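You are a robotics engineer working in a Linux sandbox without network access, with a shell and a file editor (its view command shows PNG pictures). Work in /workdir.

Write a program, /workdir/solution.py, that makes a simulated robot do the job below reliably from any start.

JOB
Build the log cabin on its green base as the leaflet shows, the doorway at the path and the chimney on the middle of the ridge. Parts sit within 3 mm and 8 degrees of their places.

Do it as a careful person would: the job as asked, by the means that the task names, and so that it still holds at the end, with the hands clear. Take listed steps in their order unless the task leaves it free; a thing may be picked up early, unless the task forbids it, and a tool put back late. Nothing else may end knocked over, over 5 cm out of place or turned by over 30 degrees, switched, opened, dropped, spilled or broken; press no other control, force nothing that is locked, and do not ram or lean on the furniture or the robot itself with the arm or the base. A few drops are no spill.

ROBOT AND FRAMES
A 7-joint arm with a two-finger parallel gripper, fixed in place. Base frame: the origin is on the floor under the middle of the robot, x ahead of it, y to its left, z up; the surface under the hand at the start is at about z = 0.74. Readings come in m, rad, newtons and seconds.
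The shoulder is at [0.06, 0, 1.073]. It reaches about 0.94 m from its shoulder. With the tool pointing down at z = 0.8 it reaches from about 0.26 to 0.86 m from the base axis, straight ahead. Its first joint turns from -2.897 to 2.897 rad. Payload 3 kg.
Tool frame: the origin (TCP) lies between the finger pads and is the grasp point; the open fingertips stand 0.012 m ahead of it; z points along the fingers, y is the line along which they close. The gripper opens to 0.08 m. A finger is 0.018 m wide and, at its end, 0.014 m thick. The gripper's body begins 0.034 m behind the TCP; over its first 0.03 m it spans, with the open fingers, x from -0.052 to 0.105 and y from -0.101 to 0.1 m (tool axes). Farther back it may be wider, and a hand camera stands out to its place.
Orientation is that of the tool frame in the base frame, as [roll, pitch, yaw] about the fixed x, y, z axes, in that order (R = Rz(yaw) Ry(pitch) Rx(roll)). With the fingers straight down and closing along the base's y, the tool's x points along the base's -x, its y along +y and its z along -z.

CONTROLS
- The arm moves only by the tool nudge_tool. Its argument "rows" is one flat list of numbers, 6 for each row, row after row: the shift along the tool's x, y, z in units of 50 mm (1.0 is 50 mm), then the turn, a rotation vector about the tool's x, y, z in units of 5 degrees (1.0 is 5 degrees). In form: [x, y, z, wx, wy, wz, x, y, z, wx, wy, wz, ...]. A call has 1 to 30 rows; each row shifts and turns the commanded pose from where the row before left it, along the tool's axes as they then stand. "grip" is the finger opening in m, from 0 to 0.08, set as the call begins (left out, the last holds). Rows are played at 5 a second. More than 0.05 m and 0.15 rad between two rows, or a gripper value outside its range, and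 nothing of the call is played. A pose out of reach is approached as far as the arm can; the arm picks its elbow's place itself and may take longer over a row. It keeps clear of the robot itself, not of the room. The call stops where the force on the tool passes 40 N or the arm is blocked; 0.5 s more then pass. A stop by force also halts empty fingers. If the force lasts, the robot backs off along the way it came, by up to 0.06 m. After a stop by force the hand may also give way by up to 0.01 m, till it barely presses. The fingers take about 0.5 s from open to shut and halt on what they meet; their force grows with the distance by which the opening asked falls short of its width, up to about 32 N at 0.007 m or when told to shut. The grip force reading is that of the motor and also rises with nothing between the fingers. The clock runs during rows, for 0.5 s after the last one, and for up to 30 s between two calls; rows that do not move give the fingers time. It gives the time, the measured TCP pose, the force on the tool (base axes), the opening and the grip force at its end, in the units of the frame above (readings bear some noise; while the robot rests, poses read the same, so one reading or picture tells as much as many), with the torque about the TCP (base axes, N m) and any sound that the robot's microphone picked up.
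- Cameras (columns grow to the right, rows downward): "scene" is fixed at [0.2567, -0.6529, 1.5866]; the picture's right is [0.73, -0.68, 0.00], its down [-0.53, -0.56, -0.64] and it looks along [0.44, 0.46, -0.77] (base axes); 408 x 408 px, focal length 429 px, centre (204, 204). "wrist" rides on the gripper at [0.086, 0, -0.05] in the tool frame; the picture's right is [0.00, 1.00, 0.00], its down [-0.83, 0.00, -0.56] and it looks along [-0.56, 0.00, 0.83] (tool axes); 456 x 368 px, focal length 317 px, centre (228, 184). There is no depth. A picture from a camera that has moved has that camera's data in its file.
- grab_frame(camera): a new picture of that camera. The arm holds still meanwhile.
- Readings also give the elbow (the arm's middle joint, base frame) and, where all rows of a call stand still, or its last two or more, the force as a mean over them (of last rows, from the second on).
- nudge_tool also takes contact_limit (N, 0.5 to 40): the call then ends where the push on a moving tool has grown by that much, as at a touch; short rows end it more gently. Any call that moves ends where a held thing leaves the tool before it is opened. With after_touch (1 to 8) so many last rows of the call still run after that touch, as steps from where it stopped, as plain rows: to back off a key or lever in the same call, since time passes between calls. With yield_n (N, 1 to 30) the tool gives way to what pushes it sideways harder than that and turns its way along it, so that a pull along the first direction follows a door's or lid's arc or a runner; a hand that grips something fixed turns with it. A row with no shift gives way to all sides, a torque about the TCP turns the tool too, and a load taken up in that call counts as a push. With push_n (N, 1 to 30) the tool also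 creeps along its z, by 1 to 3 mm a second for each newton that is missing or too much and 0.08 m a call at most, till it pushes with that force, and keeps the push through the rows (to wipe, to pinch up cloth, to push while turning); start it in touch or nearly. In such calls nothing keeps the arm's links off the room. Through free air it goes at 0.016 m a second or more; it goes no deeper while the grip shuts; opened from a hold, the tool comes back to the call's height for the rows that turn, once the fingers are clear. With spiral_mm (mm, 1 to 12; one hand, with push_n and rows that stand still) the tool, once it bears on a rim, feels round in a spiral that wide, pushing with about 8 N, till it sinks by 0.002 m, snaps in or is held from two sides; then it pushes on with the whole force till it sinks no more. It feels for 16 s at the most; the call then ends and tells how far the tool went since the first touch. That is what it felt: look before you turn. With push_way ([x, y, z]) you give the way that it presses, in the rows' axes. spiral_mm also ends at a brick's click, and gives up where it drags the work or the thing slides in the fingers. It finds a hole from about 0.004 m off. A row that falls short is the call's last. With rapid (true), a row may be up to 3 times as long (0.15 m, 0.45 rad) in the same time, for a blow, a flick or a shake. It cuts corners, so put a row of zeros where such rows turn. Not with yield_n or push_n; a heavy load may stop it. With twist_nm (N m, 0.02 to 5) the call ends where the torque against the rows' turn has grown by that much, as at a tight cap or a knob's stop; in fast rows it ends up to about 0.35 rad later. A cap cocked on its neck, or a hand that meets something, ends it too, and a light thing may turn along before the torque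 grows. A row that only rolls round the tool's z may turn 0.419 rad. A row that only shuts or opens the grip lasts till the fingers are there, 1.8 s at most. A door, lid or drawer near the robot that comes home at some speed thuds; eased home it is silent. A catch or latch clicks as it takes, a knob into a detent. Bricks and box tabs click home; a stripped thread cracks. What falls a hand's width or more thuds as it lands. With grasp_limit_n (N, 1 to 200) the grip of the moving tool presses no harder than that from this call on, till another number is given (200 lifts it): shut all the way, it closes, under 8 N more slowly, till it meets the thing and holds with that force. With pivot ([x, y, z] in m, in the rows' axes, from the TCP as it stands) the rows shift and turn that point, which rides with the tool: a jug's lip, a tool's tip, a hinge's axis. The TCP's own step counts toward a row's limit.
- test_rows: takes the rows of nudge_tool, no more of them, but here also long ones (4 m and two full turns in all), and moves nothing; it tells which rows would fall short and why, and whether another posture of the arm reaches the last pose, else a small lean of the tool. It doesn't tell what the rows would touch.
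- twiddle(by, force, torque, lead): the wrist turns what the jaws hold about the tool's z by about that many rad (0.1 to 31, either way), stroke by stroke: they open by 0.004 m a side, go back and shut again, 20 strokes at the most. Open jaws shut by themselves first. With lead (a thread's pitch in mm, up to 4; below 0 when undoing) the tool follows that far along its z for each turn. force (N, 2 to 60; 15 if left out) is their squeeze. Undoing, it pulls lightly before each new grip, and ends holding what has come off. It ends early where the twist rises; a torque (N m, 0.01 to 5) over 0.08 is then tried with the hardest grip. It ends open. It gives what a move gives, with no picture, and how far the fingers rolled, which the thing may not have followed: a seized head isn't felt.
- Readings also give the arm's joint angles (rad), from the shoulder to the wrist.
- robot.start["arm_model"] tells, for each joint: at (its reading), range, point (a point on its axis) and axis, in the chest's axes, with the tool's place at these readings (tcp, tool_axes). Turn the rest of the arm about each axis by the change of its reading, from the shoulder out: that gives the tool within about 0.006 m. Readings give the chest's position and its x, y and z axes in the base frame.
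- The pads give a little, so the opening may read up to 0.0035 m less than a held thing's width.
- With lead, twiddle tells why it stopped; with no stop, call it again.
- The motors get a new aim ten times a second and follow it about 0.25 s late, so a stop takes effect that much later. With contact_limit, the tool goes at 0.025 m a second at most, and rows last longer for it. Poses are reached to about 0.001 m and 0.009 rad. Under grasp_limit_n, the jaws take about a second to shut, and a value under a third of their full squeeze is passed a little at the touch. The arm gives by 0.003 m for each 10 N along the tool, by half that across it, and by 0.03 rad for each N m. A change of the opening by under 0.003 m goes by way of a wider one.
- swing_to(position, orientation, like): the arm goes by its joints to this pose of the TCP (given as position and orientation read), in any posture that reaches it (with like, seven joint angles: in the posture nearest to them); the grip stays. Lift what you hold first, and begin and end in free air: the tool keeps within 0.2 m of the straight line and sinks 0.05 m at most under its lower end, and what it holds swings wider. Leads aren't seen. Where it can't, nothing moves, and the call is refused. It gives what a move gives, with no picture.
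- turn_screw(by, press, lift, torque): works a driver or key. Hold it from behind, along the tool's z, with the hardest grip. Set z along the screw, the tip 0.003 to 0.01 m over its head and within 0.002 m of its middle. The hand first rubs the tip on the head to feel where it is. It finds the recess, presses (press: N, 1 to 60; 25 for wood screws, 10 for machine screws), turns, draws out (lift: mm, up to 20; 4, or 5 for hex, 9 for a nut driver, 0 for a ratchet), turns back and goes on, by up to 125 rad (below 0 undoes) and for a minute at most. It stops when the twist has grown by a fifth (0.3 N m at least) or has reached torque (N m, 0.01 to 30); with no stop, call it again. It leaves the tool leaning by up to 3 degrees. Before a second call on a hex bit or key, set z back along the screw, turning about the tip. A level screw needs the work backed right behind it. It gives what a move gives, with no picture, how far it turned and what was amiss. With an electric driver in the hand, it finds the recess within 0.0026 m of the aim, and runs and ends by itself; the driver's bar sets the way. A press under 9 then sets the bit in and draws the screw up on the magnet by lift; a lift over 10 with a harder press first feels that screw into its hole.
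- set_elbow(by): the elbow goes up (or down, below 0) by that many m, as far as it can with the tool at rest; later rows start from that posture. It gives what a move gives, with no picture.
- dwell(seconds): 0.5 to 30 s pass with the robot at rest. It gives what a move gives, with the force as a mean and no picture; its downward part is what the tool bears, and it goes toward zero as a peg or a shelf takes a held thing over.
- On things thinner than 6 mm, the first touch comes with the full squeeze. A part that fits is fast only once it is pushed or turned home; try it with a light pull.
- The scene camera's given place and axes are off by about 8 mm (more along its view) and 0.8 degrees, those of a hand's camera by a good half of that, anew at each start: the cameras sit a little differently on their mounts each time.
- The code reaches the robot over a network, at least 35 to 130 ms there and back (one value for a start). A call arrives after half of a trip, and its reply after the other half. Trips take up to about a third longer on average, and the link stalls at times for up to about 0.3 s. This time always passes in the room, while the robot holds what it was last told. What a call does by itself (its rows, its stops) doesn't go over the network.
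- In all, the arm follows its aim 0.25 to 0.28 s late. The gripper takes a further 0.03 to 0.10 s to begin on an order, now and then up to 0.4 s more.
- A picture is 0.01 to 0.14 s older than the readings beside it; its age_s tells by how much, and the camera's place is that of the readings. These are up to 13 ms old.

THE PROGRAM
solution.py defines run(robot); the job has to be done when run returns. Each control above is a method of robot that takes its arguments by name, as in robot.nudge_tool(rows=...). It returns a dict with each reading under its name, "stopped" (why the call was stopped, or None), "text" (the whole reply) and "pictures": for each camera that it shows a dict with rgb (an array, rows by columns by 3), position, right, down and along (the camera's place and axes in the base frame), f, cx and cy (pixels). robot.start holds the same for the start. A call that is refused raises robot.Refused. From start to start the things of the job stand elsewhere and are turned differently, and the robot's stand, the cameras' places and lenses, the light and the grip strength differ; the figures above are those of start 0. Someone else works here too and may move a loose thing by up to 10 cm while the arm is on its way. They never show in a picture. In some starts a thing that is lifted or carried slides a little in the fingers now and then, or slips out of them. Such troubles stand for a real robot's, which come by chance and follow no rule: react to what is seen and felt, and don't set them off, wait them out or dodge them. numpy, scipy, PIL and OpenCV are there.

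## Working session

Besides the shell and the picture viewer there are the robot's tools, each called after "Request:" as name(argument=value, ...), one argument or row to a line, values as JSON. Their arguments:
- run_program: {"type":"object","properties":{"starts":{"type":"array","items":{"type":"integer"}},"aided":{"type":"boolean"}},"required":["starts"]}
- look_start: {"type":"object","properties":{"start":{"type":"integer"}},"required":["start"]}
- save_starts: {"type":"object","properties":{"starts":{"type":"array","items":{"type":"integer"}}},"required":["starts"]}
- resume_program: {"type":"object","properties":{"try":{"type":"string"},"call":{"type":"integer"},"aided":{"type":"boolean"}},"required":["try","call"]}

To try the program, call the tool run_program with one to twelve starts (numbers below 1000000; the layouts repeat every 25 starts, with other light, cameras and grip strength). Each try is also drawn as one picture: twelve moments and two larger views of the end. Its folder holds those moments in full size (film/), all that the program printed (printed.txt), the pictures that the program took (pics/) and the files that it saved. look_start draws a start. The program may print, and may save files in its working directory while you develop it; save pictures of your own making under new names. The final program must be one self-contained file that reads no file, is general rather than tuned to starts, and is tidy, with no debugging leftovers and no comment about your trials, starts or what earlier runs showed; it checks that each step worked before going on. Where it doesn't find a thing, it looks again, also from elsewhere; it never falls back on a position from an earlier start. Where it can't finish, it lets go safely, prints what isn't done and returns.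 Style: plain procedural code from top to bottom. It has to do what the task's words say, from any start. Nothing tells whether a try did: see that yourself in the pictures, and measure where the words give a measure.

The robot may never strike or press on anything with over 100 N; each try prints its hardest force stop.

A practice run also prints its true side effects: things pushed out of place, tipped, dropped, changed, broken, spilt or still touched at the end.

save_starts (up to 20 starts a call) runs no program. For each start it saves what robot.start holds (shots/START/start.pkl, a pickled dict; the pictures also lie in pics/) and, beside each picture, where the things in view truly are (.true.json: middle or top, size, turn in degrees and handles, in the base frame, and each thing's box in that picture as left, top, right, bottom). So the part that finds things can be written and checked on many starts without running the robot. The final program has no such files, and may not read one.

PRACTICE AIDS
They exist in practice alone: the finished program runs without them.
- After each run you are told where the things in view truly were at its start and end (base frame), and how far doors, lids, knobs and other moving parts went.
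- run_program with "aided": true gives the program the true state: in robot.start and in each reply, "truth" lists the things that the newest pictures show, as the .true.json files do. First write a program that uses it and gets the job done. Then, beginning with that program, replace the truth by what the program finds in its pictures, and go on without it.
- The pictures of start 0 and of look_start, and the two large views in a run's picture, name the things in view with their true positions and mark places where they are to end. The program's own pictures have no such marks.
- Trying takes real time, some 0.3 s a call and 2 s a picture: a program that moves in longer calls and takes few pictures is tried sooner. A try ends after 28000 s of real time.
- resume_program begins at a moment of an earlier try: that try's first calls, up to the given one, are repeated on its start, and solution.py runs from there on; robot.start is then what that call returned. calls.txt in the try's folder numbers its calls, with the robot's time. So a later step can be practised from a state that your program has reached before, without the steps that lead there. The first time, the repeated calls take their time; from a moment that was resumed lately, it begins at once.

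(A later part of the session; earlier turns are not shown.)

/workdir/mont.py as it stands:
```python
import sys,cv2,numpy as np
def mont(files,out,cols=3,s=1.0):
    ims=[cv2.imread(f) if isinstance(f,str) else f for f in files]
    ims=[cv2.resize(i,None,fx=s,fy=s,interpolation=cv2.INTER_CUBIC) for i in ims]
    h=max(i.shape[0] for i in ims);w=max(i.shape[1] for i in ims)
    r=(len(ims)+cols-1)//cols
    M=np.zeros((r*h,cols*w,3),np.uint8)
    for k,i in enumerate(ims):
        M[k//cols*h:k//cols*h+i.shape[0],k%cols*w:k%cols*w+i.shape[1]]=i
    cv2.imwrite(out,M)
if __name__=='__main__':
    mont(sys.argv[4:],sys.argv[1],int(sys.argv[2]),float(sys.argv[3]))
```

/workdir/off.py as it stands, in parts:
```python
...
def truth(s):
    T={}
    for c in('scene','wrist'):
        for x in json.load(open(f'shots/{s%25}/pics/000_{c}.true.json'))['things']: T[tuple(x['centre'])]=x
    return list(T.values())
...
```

View /workdir/tmp/a.png

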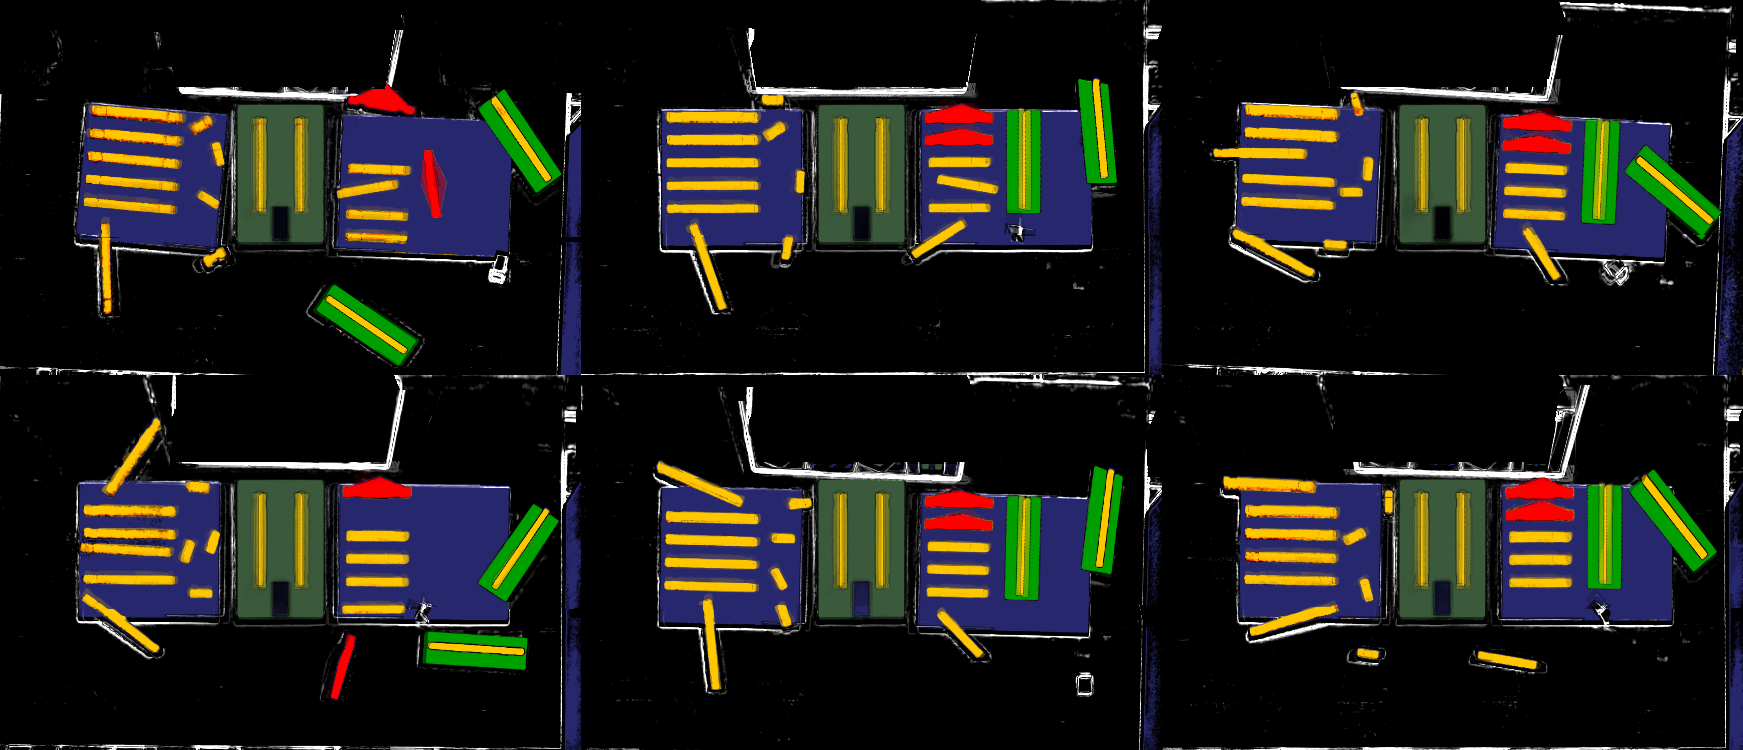

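```bash
cd /workdir && ls && cat build.sh && cat src/10_kit.py src/20_arm.py
```

```text
build.sh
col.py
core.py
dv.py
g1.py
g2.py
g3.py
g4.py
geo.py
lib0.py
mont.py
off.py
pics
runs
shots
solution.py
src
start0
tmp
x_collect.py
#!/bin/bash
# build.sh [extra files...]: joins src/[0-9]*.py (+ extras) into solution.py
cd /workdir; python3 - "$@" <<'P'
import sys,glob
fs=sorted(glob.glob('src/[0-9]*.py'))
core='\n\n\n'.join(open(f).read().strip('\n') for f in fs)+'\n'
open('core.py','w').write(core)
open('solution.py','w').write(core+''.join('\n\n'+open(f).read() for f in sys.argv[1:]))
P
"""Builds the toy log cabin on its green base, in the order of the leaflet.

Parts are found by fitting their outlines to pictures of the hand camera.
Poses are 4 x 4 matrices. Shapes are given in mm, everything else in m and rad.
"""
import cv2
import numpy as np
from scipy.spatial.transform import Rotation

MM = 0.001
DEG = np.pi / 180


# ---------------------------------------------------------------- geometry

def shift(x=0.0, y=0.0, z=0.0):
    pose = np.eye(4)
    pose[:3, 3] = x, y, z
    return pose


def turn(x=0.0, y=0.0, z=0.0):
    pose = np.eye(4)
    pose[:3, :3] = cv2.Rodrigues(np.array([x, y, z], float))[0]
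    return pose


def inverse(pose):
    back = np.eye(4)
    back[:3, :3] = pose[:3, :3].T
    back[:3, 3] = -pose[:3, 3] @ pose[:3, :3]
    return back


def apply(pose, points):
    return np.asarray(points) @ pose[:3, :3].T + pose[:3, 3]


def stepped(pose, step):
    """The pose after a shift and a turn (six numbers) in its own axes."""
    return pose @ shift(*step[:3]) @ turn(*step[3:])


def step_between(first, second):
    relative = inverse(first) @ second
    return np.r_[relative[:3, 3], Rotation.from_matrix(relative[:3, :3]).as_rotvec()]


def gap_between(first, second):
    """Distance and angle between two poses."""
    step = step_between(first, second)
    return np.linalg.norm(step[:3]), np.linalg.norm(step[3:])


def heading(vector):
    return np.arctan2(vector[1], vector[0])


def wrap(angle, middle=0.0):
    return (angle - middle + np.pi) % (2 * np.pi) - np.pi + middle


def ramp(value, low, high):
    return np.clip((value - low) / (high - low), 0, 1)


def grid(*axes):
    return np.stack(np.meshgrid(*axes, indexing="ij"), -1).reshape(-1, len(axes))


def prism(polygon, axis, low, high, colour=None):
    """A convex solid: a polygon drawn out along one axis."""
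    polygon = np.array(polygon, float)
    if cv2.contourArea(polygon.astype(np.float32), True) < 0:
        polygon = polygon[::-1]
    sides = np.roll(polygon, -1, 0) - polygon
    normals = np.insert(np.c_[sides[:, 1], -sides[:, 0]], axis, 0, 1)
    normals /= np.linalg.norm(normals, axis=1)[:, None]
    near, far = (np.insert(polygon, axis, end, 1) * MM for end in (low, high))
    along = np.eye(3)[axis]
    edges = []
    for i in range(len(polygon)):
        edges += [(near[i], far[i], normals[i - 1], normals[i]),
                  (near[i - 1], near[i], normals[i - 1], -along),
                  (far[i - 1], far[i], normals[i - 1], along)]
    planes = np.vstack([np.c_[normals, (normals * near).sum(1)],
                        np.r_[-along, -low * MM], np.r_[along, high * MM]])
    return {"planes": planes, "edges": np.array(edges), "corners": np.vstack([near, far]),
            "colour": colour}


def box(x0, x1, y0, y1, z0, z1, colour=None):
    return prism([(y0, z0), (y1, z0), (y1, z1), (y0, z1)], 0, min(x0, x1), max(x0, x1), colour)


def outside(solid, points):
    """How far points lie outside a solid (below zero: inside)."""
    return (points @ solid["planes"][:, :3].T - solid["planes"][:, 3]).max(1)


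def first_hit(solids, eye, points):
    """Where the rays from the eye meet the solids; 1 is at the points themselves."""
    first = np.full(len(points), np.inf)
    for solid in solids:
        normals, offsets = solid["planes"][:, :3], solid["planes"][:, 3]
        slope = normals @ (points - eye).T + 1e-15
        meet = (offsets - normals @ eye)[:, None] / slope
        enter = np.where(slope < 0, meet, 0).max(0)
        leave = np.where(slope > 0, meet, np.inf).min(0)
        first = np.where(enter < leave, np.minimum(first, enter), first)
    return first


# ---------------------------------------------------------------- the kit

COURSE = 9.5        # rise from one layer of logs to the next
HALF_LONG = 71      # from the cabin's middle to an end wall
HALF_WIDE = 40      # from the cabin's middle to a side wall
LAWN = 24           # height of the base
BOARD = 8.8         # height of the boards that the parts are laid out on
APEX = 42.6         # height of a gable
EAVE = 58.4         # from a gable's middle to the lip that holds the roof
SLOPE = 30.4 * DEG


def rounded(half, bottom, top, radius):
    """Cross-section of a log."""
    centres = [(half - radius, top - radius), (radius - half, top - radius),
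               (radius - half, bottom + radius), (half - radius, bottom + radius)]
    return np.array([(y + radius * np.cos(a), z + radius * np.sin(a))
                     for k, (y, z) in enumerate(centres)
                     for a in (k + np.linspace(0, 1, 4)) * np.pi / 2])


def log_solids(half, notches, y=0, sill=False):
    section = rounded(7.1, -9.45, 9.45, 2.7)
    if sill:
        section = np.vstack([section[:8], [(-7.1, 0), (7.1, 0)]])
    cuts = [0.4 - half] + [x + side for x in notches for side in (-8.4, 8.4)] + [half - 0.4]
    thick = [prism(section + (y, 0), 0, a, b, "wood") for a, b in zip(cuts[::2], cuts[1::2])]
    return thick + [box(a, b, y - 7.1, y + 7.1, 0 if sill else -4.5, 4.5, "wood")
                    for a, b in zip(cuts[1::2], cuts[2::2])]


def gable_solids():
    def top(x):
        return x, APEX - abs(x) * np.tan(SLOPE)

    wing = [[(31.8, 4.7), (48.4, 4.7), top(48.4), top(31.8)],
            [(48.4, 0), (EAVE, 0), top(EAVE), top(48.4)],
            [(EAVE, 0), (65.8, 0), (65.8, 9.5), (60.4, 12.6), top(EAVE)]]
    polygons = [[(-31.8, 0), (31.8, 0), top(31.8), top(0), top(-31.8)]]
    polygons += [np.array(polygon) * (side, 1) for polygon in wing for side in (-1, 1)]
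    return [prism(np.array(polygon) - (0, APEX / 2), 1, -7.1, 7.1, "red") for polygon in polygons]


def make_shape(solids, hull, flips):
    """Solids with points along their edges, a coarser hull, and the half turns that keep them alike."""
    samples, colours = [], []
    for solid in solids:
        for start, end, normal_a, normal_b in solid["edges"]:
            length = np.linalg.norm(end - start)
            count = int(np.clip(round(length / (2 * MM)), 1, 8 + length / (6 * MM)))
            points = start + (end - start) * (np.arange(count)[:, None] + 0.5) / count
            for other in solids:
                if other is not solid:
                    points = points[outside(other, points) > (0.1 * MM if other["colour"] == solid["colour"] else -0.1 * MM)]
            samples += [(point, (end - start) / length, normal_a, normal_b) for point in points]
            colours += [solid["colour"]] * len(points)
    corners = np.vstack([solid["corners"] for solid in hull])
    return {"solids": solids, "hull": hull, "samples": np.array(samples),
            "colours": np.array(colours), "corners": corners,
            "radius": np.linalg.norm(corners, axis=1).max(),
            "alike": [np.eye(4)] + [turn(*np.pi * np.eye(3)[axis]) for axis in flips]}


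def log_shape(half, notches):
    return make_shape(log_solids(half, notches), [box(-half, half, -7, 7, -9.5, 9.5)], (0, 1, 2))


# Each part has its origin in the middle, x along its length (the chimney: along its groove)
# and z up. The base has it on the lawn under the cabin's middle, with the path towards -x,
# the leaflet in the middle of its foot, with x pointing away from the reader.
SHAPES = {
    "side log": log_shape(90, (-HALF_LONG, HALF_LONG)),
    "end log": log_shape(59, (-HALF_WIDE, HALF_WIDE)),
    "door log": log_shape(21, (0,)),
    "gable": make_shape(
        gable_solids(),
        [prism([(-66, -21.3), (66, -21.3), (66, -10), (0, 21.3), (-66, -10)], 1, -7, 7)], (2,)),
    "roof panel": make_shape(
        [box(-101.7, 101.7, -32.3, 32.3, -5.5, -1.5, "green"),
         prism(rounded(6.4, -1.5, 11.6, 2.9), 0, -94.6, 94.6, "wood"),
         box(50, 61, -17.5, 17.5, -11.5, -5.5, "wood"),
         box(-61, -50, -17.5, 17.5, -11.5, -5.5, "wood")],
        [box(-102, 102, -32.5, 32.5, -5.5, -1.5), box(-95, 95, -6.5, 6.5, -1.5, 11.5),
         box(-61, 61, -17.5, 17.5, -11.5, -5.5)], (2,)),
    "chimney": make_shape(
        [box(-13.4, 13.4, -15.1, 15.1, 16.7, 21.5, "grey")]
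        + [prism([(0, -13.4), (y, -21.5), (y, 16.7), (0, 16.7)], 0, -11.9, 11.9, "grey")
           for y in (-13.9, 13.9)],
        [box(-13.5, 13.5, -15.2, 15.2, 16.7, 21.5), box(-12, 12, -14, 14, -21.5, 16.7)], (2,)),
    "base": make_shape(
        [box(-149, 119.2, -84.2, 84.2, -LAWN, 0, "lawn"), box(-148.5, -79, -17, 17, -1, 0.2, "path")]
        + log_solids(90, (-HALF_LONG, HALF_LONG), -HALF_WIDE, sill=True)
        + log_solids(90, (-HALF_LONG, HALF_LONG), HALF_WIDE, sill=True),
        [box(-150, 120, -85, 85, -LAWN, 0), box(-90, 90, -47, -33, 0, 9.5),
         box(-90, 90, 33, 47, 0, 9.5)], ()),
    "leaflet": make_shape(
        [prism([(0, 0), (2, 0), (150, 259), (148, 260)], 1, -207, 207, "paper")],
        [prism([(0, 0), (190, 0), (152, 260), (148, 260)], 1, -210, 210)], ()),
}


def building_steps():
    """The leaflet's steps: each part with its pose on the base."""
    def across(x, y, z):
        return shift(x * MM, y * MM, z * MM) @ turn(z=np.pi / 2)

    steps = []
    for layer in (1, 3, 5):
        z = layer * COURSE
        if layer < 5:
            steps += [("door log", across(-HALF_LONG, y, z)) for y in (-HALF_WIDE, HALF_WIDE)]
        else:
            steps += [("end log", across(-HALF_LONG, 0, z))]
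        steps += [("end log", across(HALF_LONG, 0, z))]
        steps += [("side log", shift(0, y * MM, (z + COURSE) * MM)) for y in (-HALF_WIDE, HALF_WIDE)]
    steps += [("gable", across(x, 0, 6 * COURSE + APEX / 2)) for x in (HALF_LONG, -HALF_LONG)]
    ridge = shift(z=(6 * COURSE + APEX) * MM)
    down_slope = EAVE / np.cos(SLOPE) - 33.5
    steps += [("roof panel", ridge @ turn(x=-side * SLOPE) @ shift(0, side * down_slope * MM, 5.5 * MM))
              for side in (1, -1)]
    return steps + [("chimney", ridge @ shift(z=(4 / np.cos(SLOPE) + 13.4) * MM))]
# ---------------------------------------------------------------- the arm

DOWN = np.diag([-1.0, 1.0, -1.0, 1.0])
TIP = 12 * MM       # from the grasp point to the fingertips
WIDE_OPEN = 0.08


def hand_body_points():
    """Points on the palm, the cameras and the wrist, in the tool frame."""
    palm = grid((-20, 0, 20), np.linspace(-101, 101, 21), (-34,))
    flanks = grid((-30, 30), np.linspace(-103, 103, 9), (-60, -85, -112))
    camera = grid((30, 50, 70, 88, 107), (-16, 0, 16), (-34, -60, -88))
    bracket = grid((-52, -36), (-36, -18, 0, 18, 36), (-34, -70))
    wrist = [(55 * np.cos(a), 55 * np.sin(a), z)
             for a in np.arange(12) * np.pi / 6 for z in (-130, -180, -230, -290)]
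    return np.vstack([palm, flanks, camera, bracket, wrist]) * MM


HAND_BODY = hand_body_points()
FINGER_GRID = grid((-9, -3, 3, 9), (0, 0.5, 1), (12, 6, 0, -10, -22)) * (MM, 1, MM)


def finger_points(opening):
    points = FINGER_GRID.copy()
    points[:, 1] = opening / 2 + points[:, 1] * (14 * MM + 0.26 * (TIP - points[:, 2]))
    return np.vstack([points, points * (1, -1, 1)])


def finger_solids(opening):
    """The fingers, a little enlarged, for masking them out of pictures."""
    inner = opening / MM / 2 - 0.8
    section = np.array([(inner, 13.5), (inner + 16, 13.5), (inner + 22, -6), (inner + 40, -40), (inner, -40)])
    return [prism(section * (side, 1), 0, -11.5, 11.5) for side in (-1, 1)]


def tool_pose(reading):
    pose = shift(*reading["position"])
    pose[:3, :3] = Rotation.from_euler("xyz", reading["orientation"]).as_matrix()
    return pose


def arm_posture(world, pose):
    """Distance from shoulder to wrist, and the hand's turn away from the arm's plane."""
    along = pose[:3, 2]
    arm = pose[:3, 3] - 0.207 * along - world["shoulder"]
    out = arm - (arm @ along) * along
    stretch = np.hypot(np.linalg.norm(out) - 0.088, arm @ along)
    return stretch, wrap(np.arctan2(-out @ pose[:3, 1], -out @ pose[:3, 0]), 45 * DEG)


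def reachable(world, pose):
    stretch, twist = arm_posture(world, pose)
    return 0.235 < stretch < 0.708 and -104 * DEG < twist < 194 * DEG


def clearance(world, points, ignore=None):
    """Least distance from points to the table, its surroundings and the things on it."""
    least = points[:, 2].min() - world["table"]
    on_bench = apply(inverse(world["leaflet"]["pose"]), points)
    least = min(least, 0.53 - on_bench[:, 1].max(), 0.66 + on_bench[:, 1].min(), 0.2 - on_bench[:, 0].max())
    low, high = points.min(0), points.max(0)
    for thing in [world["leaflet"], world["base"]] + world["boards"] + world["loose"] + world["built"]:
        shape = thing.get("shape") or SHAPES[thing["kind"]]
        corners = apply(thing["pose"], shape["corners"])
        if thing is not ignore and max((corners.min(0) - high).max(), (low - corners.max(0)).max()) < least:
            local = apply(inverse(thing["pose"]), points)
            least = min([least] + [outside(solid, local).min() for solid in shape["hull"]])
    return least


def hand_clearance(world, pose, opening, ignore=None):
    return clearance(world, apply(pose, np.vstack([HAND_BODY, finger_points(opening)])), ignore)


def play(world, path, **options):
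    """Moves the tool through the poses, one a row. Tells whether it went all the way."""
    for first in range(0, len(path), 30):
        poses = [world["aim"]] + path[first:first + 30]
        steps = np.array([step_between(a, b) for a, b in zip(poses, poses[1:])])
        rows = steps / np.repeat([0.05, 5 * DEG], 3)
        reading = world["robot"].nudge_tool(rows=rows.round(6).ravel().tolist(), **options)
        world.update(reading=reading, tool=tool_pose(reading), aim=poses[-1])
        distance, angle = gap_between(world["tool"], world["aim"])
        if reading["stopped"] or distance > 8 * MM or angle > 3 * DEG:
            world["aim"] = world["tool"]
            return False
    return True


def straight(start, goal, pace=0.03):
    """Poses along a straight line, at most one pace apart."""
    step = step_between(start, goal)
    count = int(max(np.linalg.norm(step[:3]) / pace, np.linalg.norm(step[3:]) / 0.1)) + 1
    return [stepped(start, step * (k + 1) / count) for k in range(count)]


def polar(pose):
    """A tool pose as bearing, radius, height, turn about the vertical and lean (two numbers)."""
    lean = np.cross((0, 0, -1), pose[:3, 2])
    lean *= np.arccos(np.clip(-pose[2, 2], -1, 1)) / max(np.linalg.norm(lean), 1e-9)
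    bearing = heading(pose[:3, 3])
    yaw = wrap(heading(-(turn(*-lean) @ pose)[:3, 0]), bearing + 45 * DEG)
    return np.array([bearing, np.hypot(*pose[:2, 3]), pose[2, 3], yaw, lean[0], lean[1]])


def sweep(start, goal):
    """Poses on an arc round the robot that turns the wrist the way its joint allows."""
    first, change = polar(start), polar(goal) - polar(start)
    way = np.linalg.norm([change[0] * (first[1] + max(change[1], 0)), change[1], change[2]])
    count = int(max(way / 0.045, (abs(change[3]) + np.linalg.norm(change[4:])) / 0.14)) + 1
    path = []
    for k in range(count):
        bearing, radius, z, yaw, lean_x, lean_y = first + change * (k + 1) / count
        path.append(shift(radius * np.cos(bearing), radius * np.sin(bearing), z)
                    @ turn(lean_x, lean_y) @ turn(z=yaw) @ DOWN)
    return path


def drawn_in(world, pose):
    """The pose, moved towards or away from the robot as far as the arm's length asks for."""
    outward = pose[:2, 3] / np.linalg.norm(pose[:2, 3])
    for _ in range(60):
        stretch = arm_posture(world, pose)[0]
        if 0.23 < stretch < 0.711:
            break
        pose = shift(*outward * np.sign(0.5 - stretch) * 3 * MM) @ pose
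    return pose


def travel(world, goal, load=None, **options):
    """Goes to the goal on the lowest way that keeps the hand and its load (points) clear."""
    start = world["aim"]
    points = np.vstack([HAND_BODY, finger_points(options.get("grip", world["reading"]["gripper_width"]))])
    if load is not None:
        points = np.vstack([points, load])
    best, best_room = None, -np.inf
    for height in min(start[2, 3], goal[2, 3]) + np.arange(0, 0.25, 0.02):
        up, over = (drawn_in(world, shift(z=max(0, height - pose[2, 3])) @ pose) for pose in (start, goal))
        across = [drawn_in(world, pose) for pose in sweep(up, over)]
        checks = [pose for a, b in zip([up] + across, across) for pose in straight(a, b, 0.016)]
        room = min(clearance(world, apply(pose, points)) for pose in checks)
        if room > best_room + MM:
            rise = straight(start, up) if gap_between(start, up)[0] > 0.1 * MM else []
            best, best_room = rise + across + straight(over, goal), room
        if room > 14 * MM:
            break
    return play(world, best + [goal], **options)
```

```bash
cd /workdir && cat src/00* src/30_see.py src/40_base.py src/50_find.py x_collect.py off.py
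```

```text
# ---------------------------------------------------------------- pictures

def chroma(rgb):
    """Red over green, green over blue and brightness, all as logarithms."""
    logs = np.log(cv2.GaussianBlur(rgb.astype(np.float32), (0, 0), 0.8) + 4)
    return logs[..., 0] - logs[..., 1], logs[..., 1] - logs[..., 2], logs.mean(2)


def colour_cast(pictures):
    """The tint of the grey things in these pictures."""
    red, yellow, light = np.hstack([np.reshape(chroma(rgb), (3, -1))[:, ::7] for rgb in pictures])
    tints = np.c_[red, yellow][(light > 3.8) & (light < 5.3)]
    cast = np.array([0.0, 0.06])
    for radius in (0.2, 0.12, 0.06):
        near = tints[np.linalg.norm(tints - cast, axis=1) < radius]
        if len(near):
            cast = np.median(near, axis=0)
    return cast


def colour_maps(rgb, cast):
    """For each colour of the kit, how well each pixel matches it (0 to 1)."""
    red, yellow, light = chroma(rgb)
    vivid = np.interp(light, (2.3, 2.9, 3.5, 4.0, 4.6, 5.05, 5.4), (0.6, 0.85, 1.1, 1.05, 0.9, 0.66, 0.42))
    faded = np.interp(light, (5.0, 5.55), (1, 0.3))
    red, yellow = (red - cast[0] * faded) / vivid, (yellow - cast[1] * faded) / vivid
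    hue = np.arctan2(yellow, red) / DEG
    strength = np.hypot(red, yellow)
    lawn = ramp(strength, 0.25, 0.42) * ramp(hue, 92, 101) * ramp(hue, 128, 120)
    grey = ramp(strength, 0.24, 0.14)
    maps = {"wood": ramp(red, 0.31, 0.44) * ramp(hue, 20, 30) * ramp(red, 0.95, 0.8),
            "red": ramp(red, 0.45, 0.8) * ramp(hue, 32, 24),
            "green": ramp(-red, 0.25, 0.5) * ramp(abs(hue), 118, 128),
            "board": ramp(red, 0.1, 0.16) * ramp(red, 0.4, 0.32) * ramp(yellow, 0.42, 0.34),
            "lawn": lawn, "path": 1 - lawn, "grey": grey, "paper": grey}
    return {name: image.astype(np.float32) for name, image in maps.items()}


def make_view(picture, cast):
    camera = shift(*picture["position"])
    axes = np.c_[picture["right"], picture["down"], picture["along"]]
    camera[:3, :3] = Rotation.from_matrix(axes).as_matrix()
    rgb = np.asarray(picture["rgb"])
    return {"rgb": rgb, "smooth": cv2.GaussianBlur(rgb.astype(np.float32), (0, 0), 0.6),
            "maps": colour_maps(rgb, cast), "nominal": camera, "camera": camera, "f": picture["f"],
            "centre": np.array([picture["cx"], picture["cy"]]) - 0.5, "fingers": []}


def snap(world):
    """A picture of the hand camera, with the camera's true place."""
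    view = make_view(world["robot"].grab_frame(camera="wrist")["pictures"]["wrist"], world["cast"])
    view["camera"] = view["nominal"] @ world["mount"]
    view["tool"] = world["tool"]
    view["fingers"] = [(finger_solids(world["reading"]["gripper_width"]), world["tool"])]
    return view


def project(view, points):
    local = apply(inverse(view["camera"]), points)
    return local[:, :2] / np.maximum(local[:, 2:], MM) * view["f"] + view["centre"]


def unproject(view, pixels, height):
    """The points at this height that the pixels show."""
    rays = np.c_[(pixels - view["centre"]) / view["f"], np.ones(len(pixels))] @ view["camera"][:3, :3].T
    eye = view["camera"][:3, 3]
    return eye + rays * (height - eye[2]) / np.minimum(rays[:, 2:], -0.01)


def pick_pixels(image, pixels):
    """Image values at a table (rows by columns by 2) of pixels."""
    return cv2.remap(image, pixels.astype(np.float32), None, cv2.INTER_LINEAR, borderMode=cv2.BORDER_REPLICATE)


def in_sight(view, points, hiders=()):
    """Which points are in the picture and not behind the fingers or the hiders (solids, pose)."""
    pixels = project(view, points)
    seen = (pixels > 3).all(1) & (pixels < np.array(view["rgb"].shape[1::-1]) - 4).all(1)
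    for solids, pose in view["fingers"] + list(hiders):
        back = inverse(pose)
        seen[seen] = first_hit(solids, apply(back, view["camera"][:3, 3]), apply(back, points[seen])) > 0.997
    return seen


def viewpoint(world, target, distance, yaw, tilt):
    """The free tool pose nearest to one from which the camera looks at the target as asked."""
    lens = world["lens"]
    slant = np.arccos(lens[2, 2])
    choices = grid(np.arange(-180, 180, 15) * DEG, np.arange(4, 62, 6) * DEG, (1, 1.25, 1.6, 2.2))
    costs = abs(choices[:, 0]) / (30 * DEG) + abs(choices[:, 1] - tilt) / (15 * DEG) + 4 * choices[:, 2]
    for swing, lean, farther in choices[np.argsort(costs)]:
        pose = turn(z=yaw + swing) @ turn(y=slant - lean) @ DOWN
        pose = shift(*target - apply(pose @ lens, (0, 0, distance * farther))) @ pose
        if reachable(world, pose) and hand_clearance(world, pose, WIDE_OPEN) > 25 * MM:
            return pose
    return None


def look(world, target, distance, yaw, tilt):
    """A picture of the target, looking along yaw and tilted from straight down."""
    pose = viewpoint(world, target, distance, yaw, tilt)
    if pose is not None:
        travel(world, pose, grip=WIDE_OPEN)
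    return snap(world)


# ---------------------------------------------------------------- fitting outlines

def outline(shape, pose, view, hiders=()):
    """The shape's edge samples that the view shows: indices, pixels, normals, and which are on its rim."""
    points, tangents, normals_a, normals_b = shape["samples"].transpose(1, 0, 2)
    eye = apply(inverse(pose), view["camera"][:3, 3])
    facing_a, facing_b = (((eye - points) * normals).sum(1) > 0 for normals in (normals_a, normals_b))
    crease = facing_a & facing_b & ((normals_a * normals_b).sum(1) < 0.6)
    outward = normals_a + normals_b
    index = np.nonzero((facing_a != facing_b) | crease)[0]
    index = index[first_hit(shape["solids"], eye, points[index] + 0.1 * MM * outward[index]) > 0.995]
    index = index[in_sight(view, apply(pose, points[index]), hiders)]
    pixels = project(view, apply(pose, points[index]))
    along = project(view, apply(pose, points[index] + 0.1 * MM * tangents[index])) - pixels
    away = project(view, apply(pose, points[index] + 0.1 * MM * outward[index])) - pixels
    normals = along[:, ::-1] * (1, -1) / (np.linalg.norm(along, axis=1)[:, None] + 1e-12)
    normals *= np.where((normals * away).sum(1) < 0, -1, 1)[:, None]
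    sideways = normals @ (inverse(pose) @ view["camera"])[:3, :2].T
    beyond = points[index] + sideways * np.linalg.norm(points[index] - eye, axis=1)[:, None] * 1.2 / view["f"]
    rim = np.zeros(len(index), bool)
    for colour in set(shape["colours"][index]):
        own = shape["colours"][index] == colour
        rim[own] = np.isinf(first_hit([s for s in shape["solids"] if s["colour"] == colour], eye, beyond[own]))
    return index, pixels, normals, rim


def find_edges(shape, pose, view, reach, hiders=()):
    """For each sample of the outline, the likeliest edge in the picture within reach (pixels)."""
    index, pixels, normals, rim = outline(shape, pose, view, hiders)
    if reach > 4:
        index, pixels, normals, rim = index[rim], pixels[rim], normals[rim], rim[rim]
    if len(index) == 0:
        return None
    offsets = np.arange(-reach - 2.5, reach + 2.6, 0.5)
    lines = pixels[:, None] + normals[:, None] * offsets[:, None]
    beside = normals[:, None, ::-1] * (1, -1)
    shade = sum(pick_pixels(view["smooth"], lines + k * beside) for k in (-1, 0, 1)) / 3
    match = np.zeros(lines.shape[:2])
    for colour in set(shape["colours"][index]):
        own = shape["colours"][index] == colour
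        match[own] = pick_pixels(view["maps"][colour], lines[own])
    jump = np.linalg.norm(shade[:, 5:-3] - shade[:, 3:-5], axis=2)
    before, here, after = jump[:, :-2], jump[:, 1:-1], jump[:, 2:]
    contrast = here / (shade[:, 5:-5].mean(2) + 25)
    leaving = np.clip(match[:, 1:-9] - match[:, 9:-1], 0, 1) * rim[:, None]
    inside = np.maximum(match[:, 1:-9], match[:, :-10])
    trust = ramp(contrast, 0.015, 0.08) * (0.05 + 0.25 * inside + leaving) * ((here >= before) & (here > after))
    offsets = offsets[5:-5]
    best = np.arange(len(index)), np.argmax(trust * np.sqrt(here) * np.exp(-(offsets / reach) ** 2), 1)
    bend = np.minimum(before - 2 * here + after, -1e-6)[best]
    found = offsets[best[1]] + np.clip(0.25 * (before - after)[best] / bend, -0.25, 0.25)
    return {"points": shape["samples"][index, 0], "pixels": pixels + normals * found[:, None],
            "normals": normals, "trust": np.minimum(trust[best], 1), "offsets": found, "rim": rim,
            "inside": inside[:, len(offsets) // 2], "contrast": contrast[best], "index": index}


def edge_errors(edges, pose, view):
    """Pixel errors of the edges, and their slopes for steps of the thing and of the camera."""
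    relative = inverse(view["camera"]) @ pose
    local = apply(relative, edges["points"])
    flat = local[:, :2] / local[:, 2:]
    errors = ((flat * view["f"] + view["centre"] - edges["pixels"]) * edges["normals"]).sum(1)
    pull = np.c_[edges["normals"], -(flat * edges["normals"]).sum(1)] * view["f"] / local[:, 2:]
    own = pull @ relative[:3, :3]
    return errors, np.c_[own, np.cross(edges["points"], own)], -np.c_[pull, np.cross(local, pull)]


def leeway(x, y, z, about_x, about_y, about_z, axes=np.eye(4)):
    """Stiffness that holds a fit near its guess, given the play (mm, degrees) along these axes."""
    both = np.kron(np.eye(2), axes[:3, :3])
    return both @ np.diag(np.r_[np.array([x, y, z]) * MM, np.array([about_x, about_y, about_z]) * DEG] ** -2.0) @ both.T


def fit(shape, guess, views, reaches, stiffness, hiders=()):
    """The pose near the guess that lays the shape's outline on the edges in the views."""
    pose = guess
    for reach in reaches:
        found = [(find_edges(shape, pose, view, reach, hiders), view) for view in views]
        for _ in range(3):
            matrix, vector = stiffness.copy(), stiffness @ step_between(guess, pose)
            for edges, view in found:
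                if edges:
                    errors, slopes, _ = edge_errors(edges, pose, view)
                    weights = edges["trust"] / (1 + (errors / (0.25 * reach)) ** 2) * min(1, 4 / reach)
                    matrix += slopes.T @ (slopes * weights[:, None])
                    vector += slopes.T @ (errors * weights)
            pose = stepped(pose, -np.linalg.solve(matrix, vector))
    return pose


def fit_mount(world, views, reaches):
    """Fits the base's pose and the camera's seat on the hand to the views, both at once."""
    base = world["base"]
    for reach in reaches:
        found = [(find_edges(SHAPES["base"], base["pose"], view, reach), view) for view in views]
        for _ in range(4):
            level = shift(*base["pose"][:3, 3]) @ turn(z=heading(base["pose"][:3, 0]))
            matrix = np.zeros((12, 12))
            matrix[:6, :6], matrix[6:, 6:] = leeway(50, 50, 50, 0.01, 0.01, 20), leeway(2, 2, 2, 0.3, 0.3, 0.3)
            vector = matrix @ np.r_[step_between(level, base["pose"]), step_between(np.eye(4), world["mount"])]
            for edges, view in found:
                if edges:
                    errors, *slopes = edge_errors(edges, base["pose"], view)
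                    slopes = np.hstack(slopes)
                    weights = edges["trust"] / (1 + (errors / (0.25 * reach)) ** 2)
                    matrix += slopes.T @ (slopes * weights[:, None])
                    vector += slopes.T @ (errors * weights)
            step = -np.linalg.solve(matrix, vector)
            base["pose"], world["mount"] = stepped(base["pose"], step[:6]), stepped(world["mount"], step[6:])
            for view in views:
                view["camera"] = view["nominal"] @ world["mount"]
# ---------------------------------------------------------------- the base and the leaflet

def spot_base(view, height):
    """A rough pose of the base from its lawn in one view, or None."""
    lawn = cv2.morphologyEx((view["maps"]["lawn"] > 0.5).astype(np.uint8), cv2.MORPH_OPEN, np.ones((3, 3)))
    contours = cv2.findContours(lawn, cv2.RETR_EXTERNAL, cv2.CHAIN_APPROX_NONE)[0]
    for contour in sorted(contours, key=cv2.contourArea, reverse=True)[:3]:
        points = unproject(view, contour[:, 0].astype(float), height)
        (x, y), sides, angle = cv2.minAreaRect((points[:, :2] / MM).astype(np.float32))
        if 235 < max(sides) < 330 and 140 < min(sides) < 225:
            yaw = angle * DEG + (np.pi / 2 if sides[1] > sides[0] else 0)
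            middles = [shift(x * MM, y * MM, height) @ turn(z=yaw + flip) for flip in (0, np.pi)]
            path = grid(np.arange(-120, -75, 5), (-8, 0, 8), (0,)) * MM
            green = [pick_pixels(view["maps"]["lawn"], project(view, apply(middle, path))[None]).mean()
                     for middle in middles]
            if abs(green[0] - green[1]) > 0.3:
                return middles[np.argmin(green)] @ shift(15 * MM)
    return None


def set_base(world, pose):
    """Notes the base's pose, and expects the leaflet right behind it until that is measured."""
    middle = pose @ shift(-15 * MM, 0, -LAWN * MM)
    if middle[:2, 0] @ middle[:2, 3] < 0:
        middle = middle @ turn(z=np.pi)
    world["base"]["pose"] = pose
    world["leaflet"]["pose"] = middle @ shift(0.16)
    world["table"] = middle[2, 3]


def new_world(robot):
    start = robot.start
    tool = tool_pose(start)
    picture = start["pictures"]["wrist"]
    cast = colour_cast([picture["rgb"]])
    return {"robot": robot, "reading": start, "tool": tool, "aim": tool, "table": 0.74,
            "shoulder": np.add(start["chest position"], start["arm_model"]["point"][1]),
            "cast": cast, "lens": inverse(tool) @ make_view(picture, cast)["camera"], "mount": np.eye(4),
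            "base": {"kind": "base"}, "leaflet": {"kind": "leaflet"}, "boards": [], "loose": [], "built": []}
# ---------------------------------------------------------------- finding the loose parts

CELL = 2 * MM
PLAN_X = np.arange(-0.56, 0.19, CELL)
PLAN_Y = np.arange(-0.60, 0.56, CELL)


def plan_layers(world, views, height):
    """For each view, where it shows the cells of a plan of the table at this height, and how well."""
    points = apply(world["leaflet"]["pose"], grid(PLAN_X, PLAN_Y, (height,)))
    hiders = [(SHAPES[thing["kind"]]["hull"], thing["pose"]) for thing in [world["leaflet"]]]
    size = len(PLAN_X), len(PLAN_Y)
    layers = []
    for view in views:
        rays = view["camera"][:3, 3] - points
        weight = in_sight(view, points, hiders) * (rays[:, 2] / np.linalg.norm(rays, axis=1)) ** 6
        layers.append((project(view, points).reshape(*size, 2), weight.reshape(size)))
    return layers


def plan_map(layers, images):
    total = sum(pick_pixels(image, pixels) * weight for image, (pixels, weight) in zip(images, layers))
    return (total / (sum(weight for _, weight in layers) + 1e-4)).astype(np.float32)


def grey_edges(view):
    """Sharp edges between grey surfaces."""
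    light = np.log(view["smooth"].mean(2) + 15)
    fine = cv2.GaussianBlur(light, (0, 0), 0.8) - cv2.GaussianBlur(light, (0, 0), 2.5)
    return ramp(abs(fine), 0.015, 0.08) * cv2.erode(view["maps"]["grey"], np.ones((7, 7)))
import pickle,time
def slim(v): return {k:v[k] for k in ('rgb','nominal','camera','f','centre','tool','fingers')}
def run(robot):
    w=new_world(robot)
    p=robot.start['pictures']['scene']
    set_base(w,spot_base(make_view(p,colour_cast([p['rgb']])),0.764))
    out=heading(w['leaflet']['pose'][:3,0])
    v=look(w,apply(w['base']['pose'],(-0.015,0,0)),0.38,out,20*DEG)
    set_base(w,spot_base(v,0.764))
    w['base']['pose']=fit(SHAPES['base'],w['base']['pose'],[v],(10,6,3),leeway(30,30,.1,.01,.01,10))
    first=w['base']['pose']
    V=[v]
    for ahead,dist,yaw,tilt in ((0,.25,80,28),(-.06,.15,170,22),(.06,.15,20,46),(0,.25,-80,28),(-.06,.15,0,10)):
        t=w['base']['pose'][:3,3]+ahead*w['leaflet']['pose'][:3,0]
        V.append(look(w,t,dist,out+yaw*DEG,tilt*DEG))
        fit_mount(w,V,(16,10,6,3,2))
    set_base(w,w['base']['pose'])
    print(np.round(step_between(np.eye(4),w['mount'])/np.repeat([MM,DEG],3),2),np.round(w['base']['pose']@[-.015,0,0,1],4),round(heading(w['base']['pose'][:3,0])/DEG-90,1))
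    S=[]
    for x,y in ((-.1,.14),(-.1,.38),(-.4,.38),(-.4,.14),(-.4,-.14),(-.4,-.42),(-.1,-.42),(-.1,-.14)):
        S.append(look(w,apply(w['leaflet']['pose'],(x,y,0)),0.36,out,14*DEG))
        if gap_between(w['tool'],w['aim'])[0]==0: print('short',x,y,w['reading']['stopped'])
    pickle.dump(dict(first=first,base=w['base']['pose'],mount=w['mount'],cal=[slim(v) for v in V],sur=[slim(v) for v in S],start=robot.start),open('data.pkl','wb'))
import pickle,json,time,glob
from core import *
from mont import mont
np.set_printoptions(precision=2,suppress=True,linewidth=170)
U=np.repeat([MM,DEG],3)
class Rb: pass
def bright(rgb,g=0.65): return (255*(rgb[:,:,::-1]/255.)**g).astype(np.uint8)
def fat(v,cast):
    v=dict(v);v['smooth']=cv2.GaussianBlur(v['rgb'].astype(np.float32),(0,0),0.6);v['maps']=colour_maps(v['rgb'],cast);return v
def load(s,run='011'):
    d=pickle.load(open(f'runs/{run}_start{s}/data.pkl','rb'))
    r=Rb();r.start=d['start'];w=new_world(r);w['mount']=d['mount'];set_base(w,d['base'])
    return w,[fat(v,w['cast']) for v in d['cal']],[fat(v,w['cast']) for v in d['sur']]
def draw(v,things,s=2,hiders=()):
    im=cv2.resize(bright(v['rgb']),None,fx=s,fy=s,interpolation=cv2.INTER_CUBIC)
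    for t in things:
        idx,px,n,rim=outline(t.get('shape') or SHAPES[t['kind']],t['pose'],v,hiders)
        for u,r in zip(px,rim): cv2.circle(im,tuple(np.round(((u+.5)*s-.5)*8).astype(int)),5,(255,255,0) if r else (255,0,255),-1,cv2.LINE_AA,3)
    return im
def truth(s):
    T={}
    for c in('scene','wrist'):
        for x in json.load(open(f'shots/{s%25}/pics/000_{c}.true.json'))['things']: T[tuple(x['centre'])]=x
    return list(T.values())
STARTS=[2,4,5,7,8,15,16,19,21,24]cat: 'src/00*': No such file or directory
```

```bash
cd /workdir && ls runs runs/011_start2 runs/011_start2/pics tmp | head -100; python3 -c "
from off import *
for t in truth(2): print({k:t[k] for k in t if k!='box'})
"
```

```text
runs:
002_start1
004_start0
005_start0
006_start2
006_start3
007_start2
008_start2
009_start0
010_start0
011_start15
011_start16
011_start19
011_start2
011_start21
011_start24
011_start4
011_start5
011_start7
011_start8

runs/011_start2:
calls.txt
data.pkl
film
film.png
pics
printed.txt
solution.py

runs/011_start2/pics:
000_scene.json
000_scene.png
000_wrist.json
000_wrist.png
002_wrist.json
002_wrist.png
005_wrist.json
005_wrist.png
007_wrist.json
007_wrist.png
010_wrist.json
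010_wrist.png
012_wrist.json
012_wrist.png
015_wrist.json
015_wrist.png
017_wrist.json
017_wrist.png
019_wrist.json
019_wrist.png
022_wrist.json
022_wrist.png
024_wrist.json
024_wrist.png
026_wrist.json
026_wrist.png
029_wrist.json
029_wrist.png
031_wrist.json
031_wrist.png
034_wrist.json
034_wrist.png

tmp:
a.png
b.png
c.png
g1.pkl
g2.pkl
g3.pkl
{'name': 'cabin base', 'centre': [0.627, 0.016, 0.757], 'size': [0.17, 0.27, 0.034], 'yaw': -88.0, 'tilt': 0, 'foot_top_z': [0.74, 0.774]}
{'name': 'side wall log', 'centre': [0.427, 0.357, 0.755], 'size': [0.18, 0.014, 0.019], 'yaw': -176.0, 'tilt': 3, 'foot_top_z': [0.74, 0.77]}
{'name': 'side wall log', 'centre': [0.553, 0.315, 0.759], 'size': [0.18, 0.014, 0.019], 'yaw': -93.0, 'tilt': 0, 'foot_top_z': [0.749, 0.768]}
{'name': 'side wall log', 'centre': [0.597, 0.313, 0.759], 'size': [0.18, 0.014, 0.019], 'yaw': -93.0, 'tilt': 0, 'foot_top_z': [0.749, 0.768]}
{'name': 'side wall log', 'centre': [0.642, 0.311, 0.759], 'size': [0.18, 0.014, 0.019], 'yaw': -93.0, 'tilt': 0, 'foot_top_z': [0.749, 0.768]}
{'name': 'side wall log', 'centre': [0.687, 0.308, 0.759], 'size': [0.18, 0.014, 0.019], 'yaw': -93.0, 'tilt': 0, 'foot_top_z': [0.749, 0.768]}
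{'name': 'side wall log', 'centre': [0.732, 0.306, 0.759], 'size': [0.18, 0.014, 0.019], 'yaw': -93.0, 'tilt': 0, 'foot_top_z': [0.749, 0.768]}
{'name': 'door log', 'centre': [0.458, 0.142, 0.747], 'size': [0.042, 0.014, 0.019], 'yaw': -59.0, 'tilt': 90, 'foot_top_z': [0.74, 0.754]}
{'name': 'end wall log', 'centre': [0.508, -0.179, 0.759], 'size': [0.118, 0.014, 0.019], 'yaw': -90.0, 'tilt': 0, 'foot_top_z': [0.749, 0.768]}
{'name': 'door log', 'centre': [0.57, 0.156, 0.759], 'size': [0.042, 0.014, 0.019], 'yaw': -120.0, 'tilt': 0, 'foot_top_z': [0.749, 0.768]}
{'name': 'end wall log', 'centre': [0.553, -0.179, 0.759], 'size': [0.118, 0.014, 0.019], 'yaw': -90.0, 'tilt': 0, 'foot_top_z': [0.749, 0.768]}
{'name': 'door log', 'centre': [0.66, 0.141, 0.759], 'size': [0.042, 0.014, 0.019], 'yaw': 16.0, 'tilt': 0, 'foot_top_z': [0.749, 0.768]}
{'name': 'end wall log', 'centre': [0.603, -0.157, 0.759], 'size': [0.118, 0.014, 0.019], 'yaw': 102.0, 'tilt': 0, 'foot_top_z': [0.749, 0.768]}
{'name': 'door log', 'centre': [0.716, 0.178, 0.759], 'size': [0.042, 0.014, 0.019], 'yaw': 122.0, 'tilt': 0, 'foot_top_z': [0.749, 0.768]}
{'name': 'end wall log', 'centre': [0.643, -0.179, 0.759], 'size': [0.118, 0.014, 0.019], 'yaw': -90.0, 'tilt': 0, 'foot_top_z': [0.749, 0.768]}
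{'name': 'cabin gable', 'centre': [0.789, -0.183, 0.759], 'size': [0.132, 0.014, 0.043], 'yaw': -98.0, 'tilt': 52, 'foot_top_z': [0.74, 0.778]}
```

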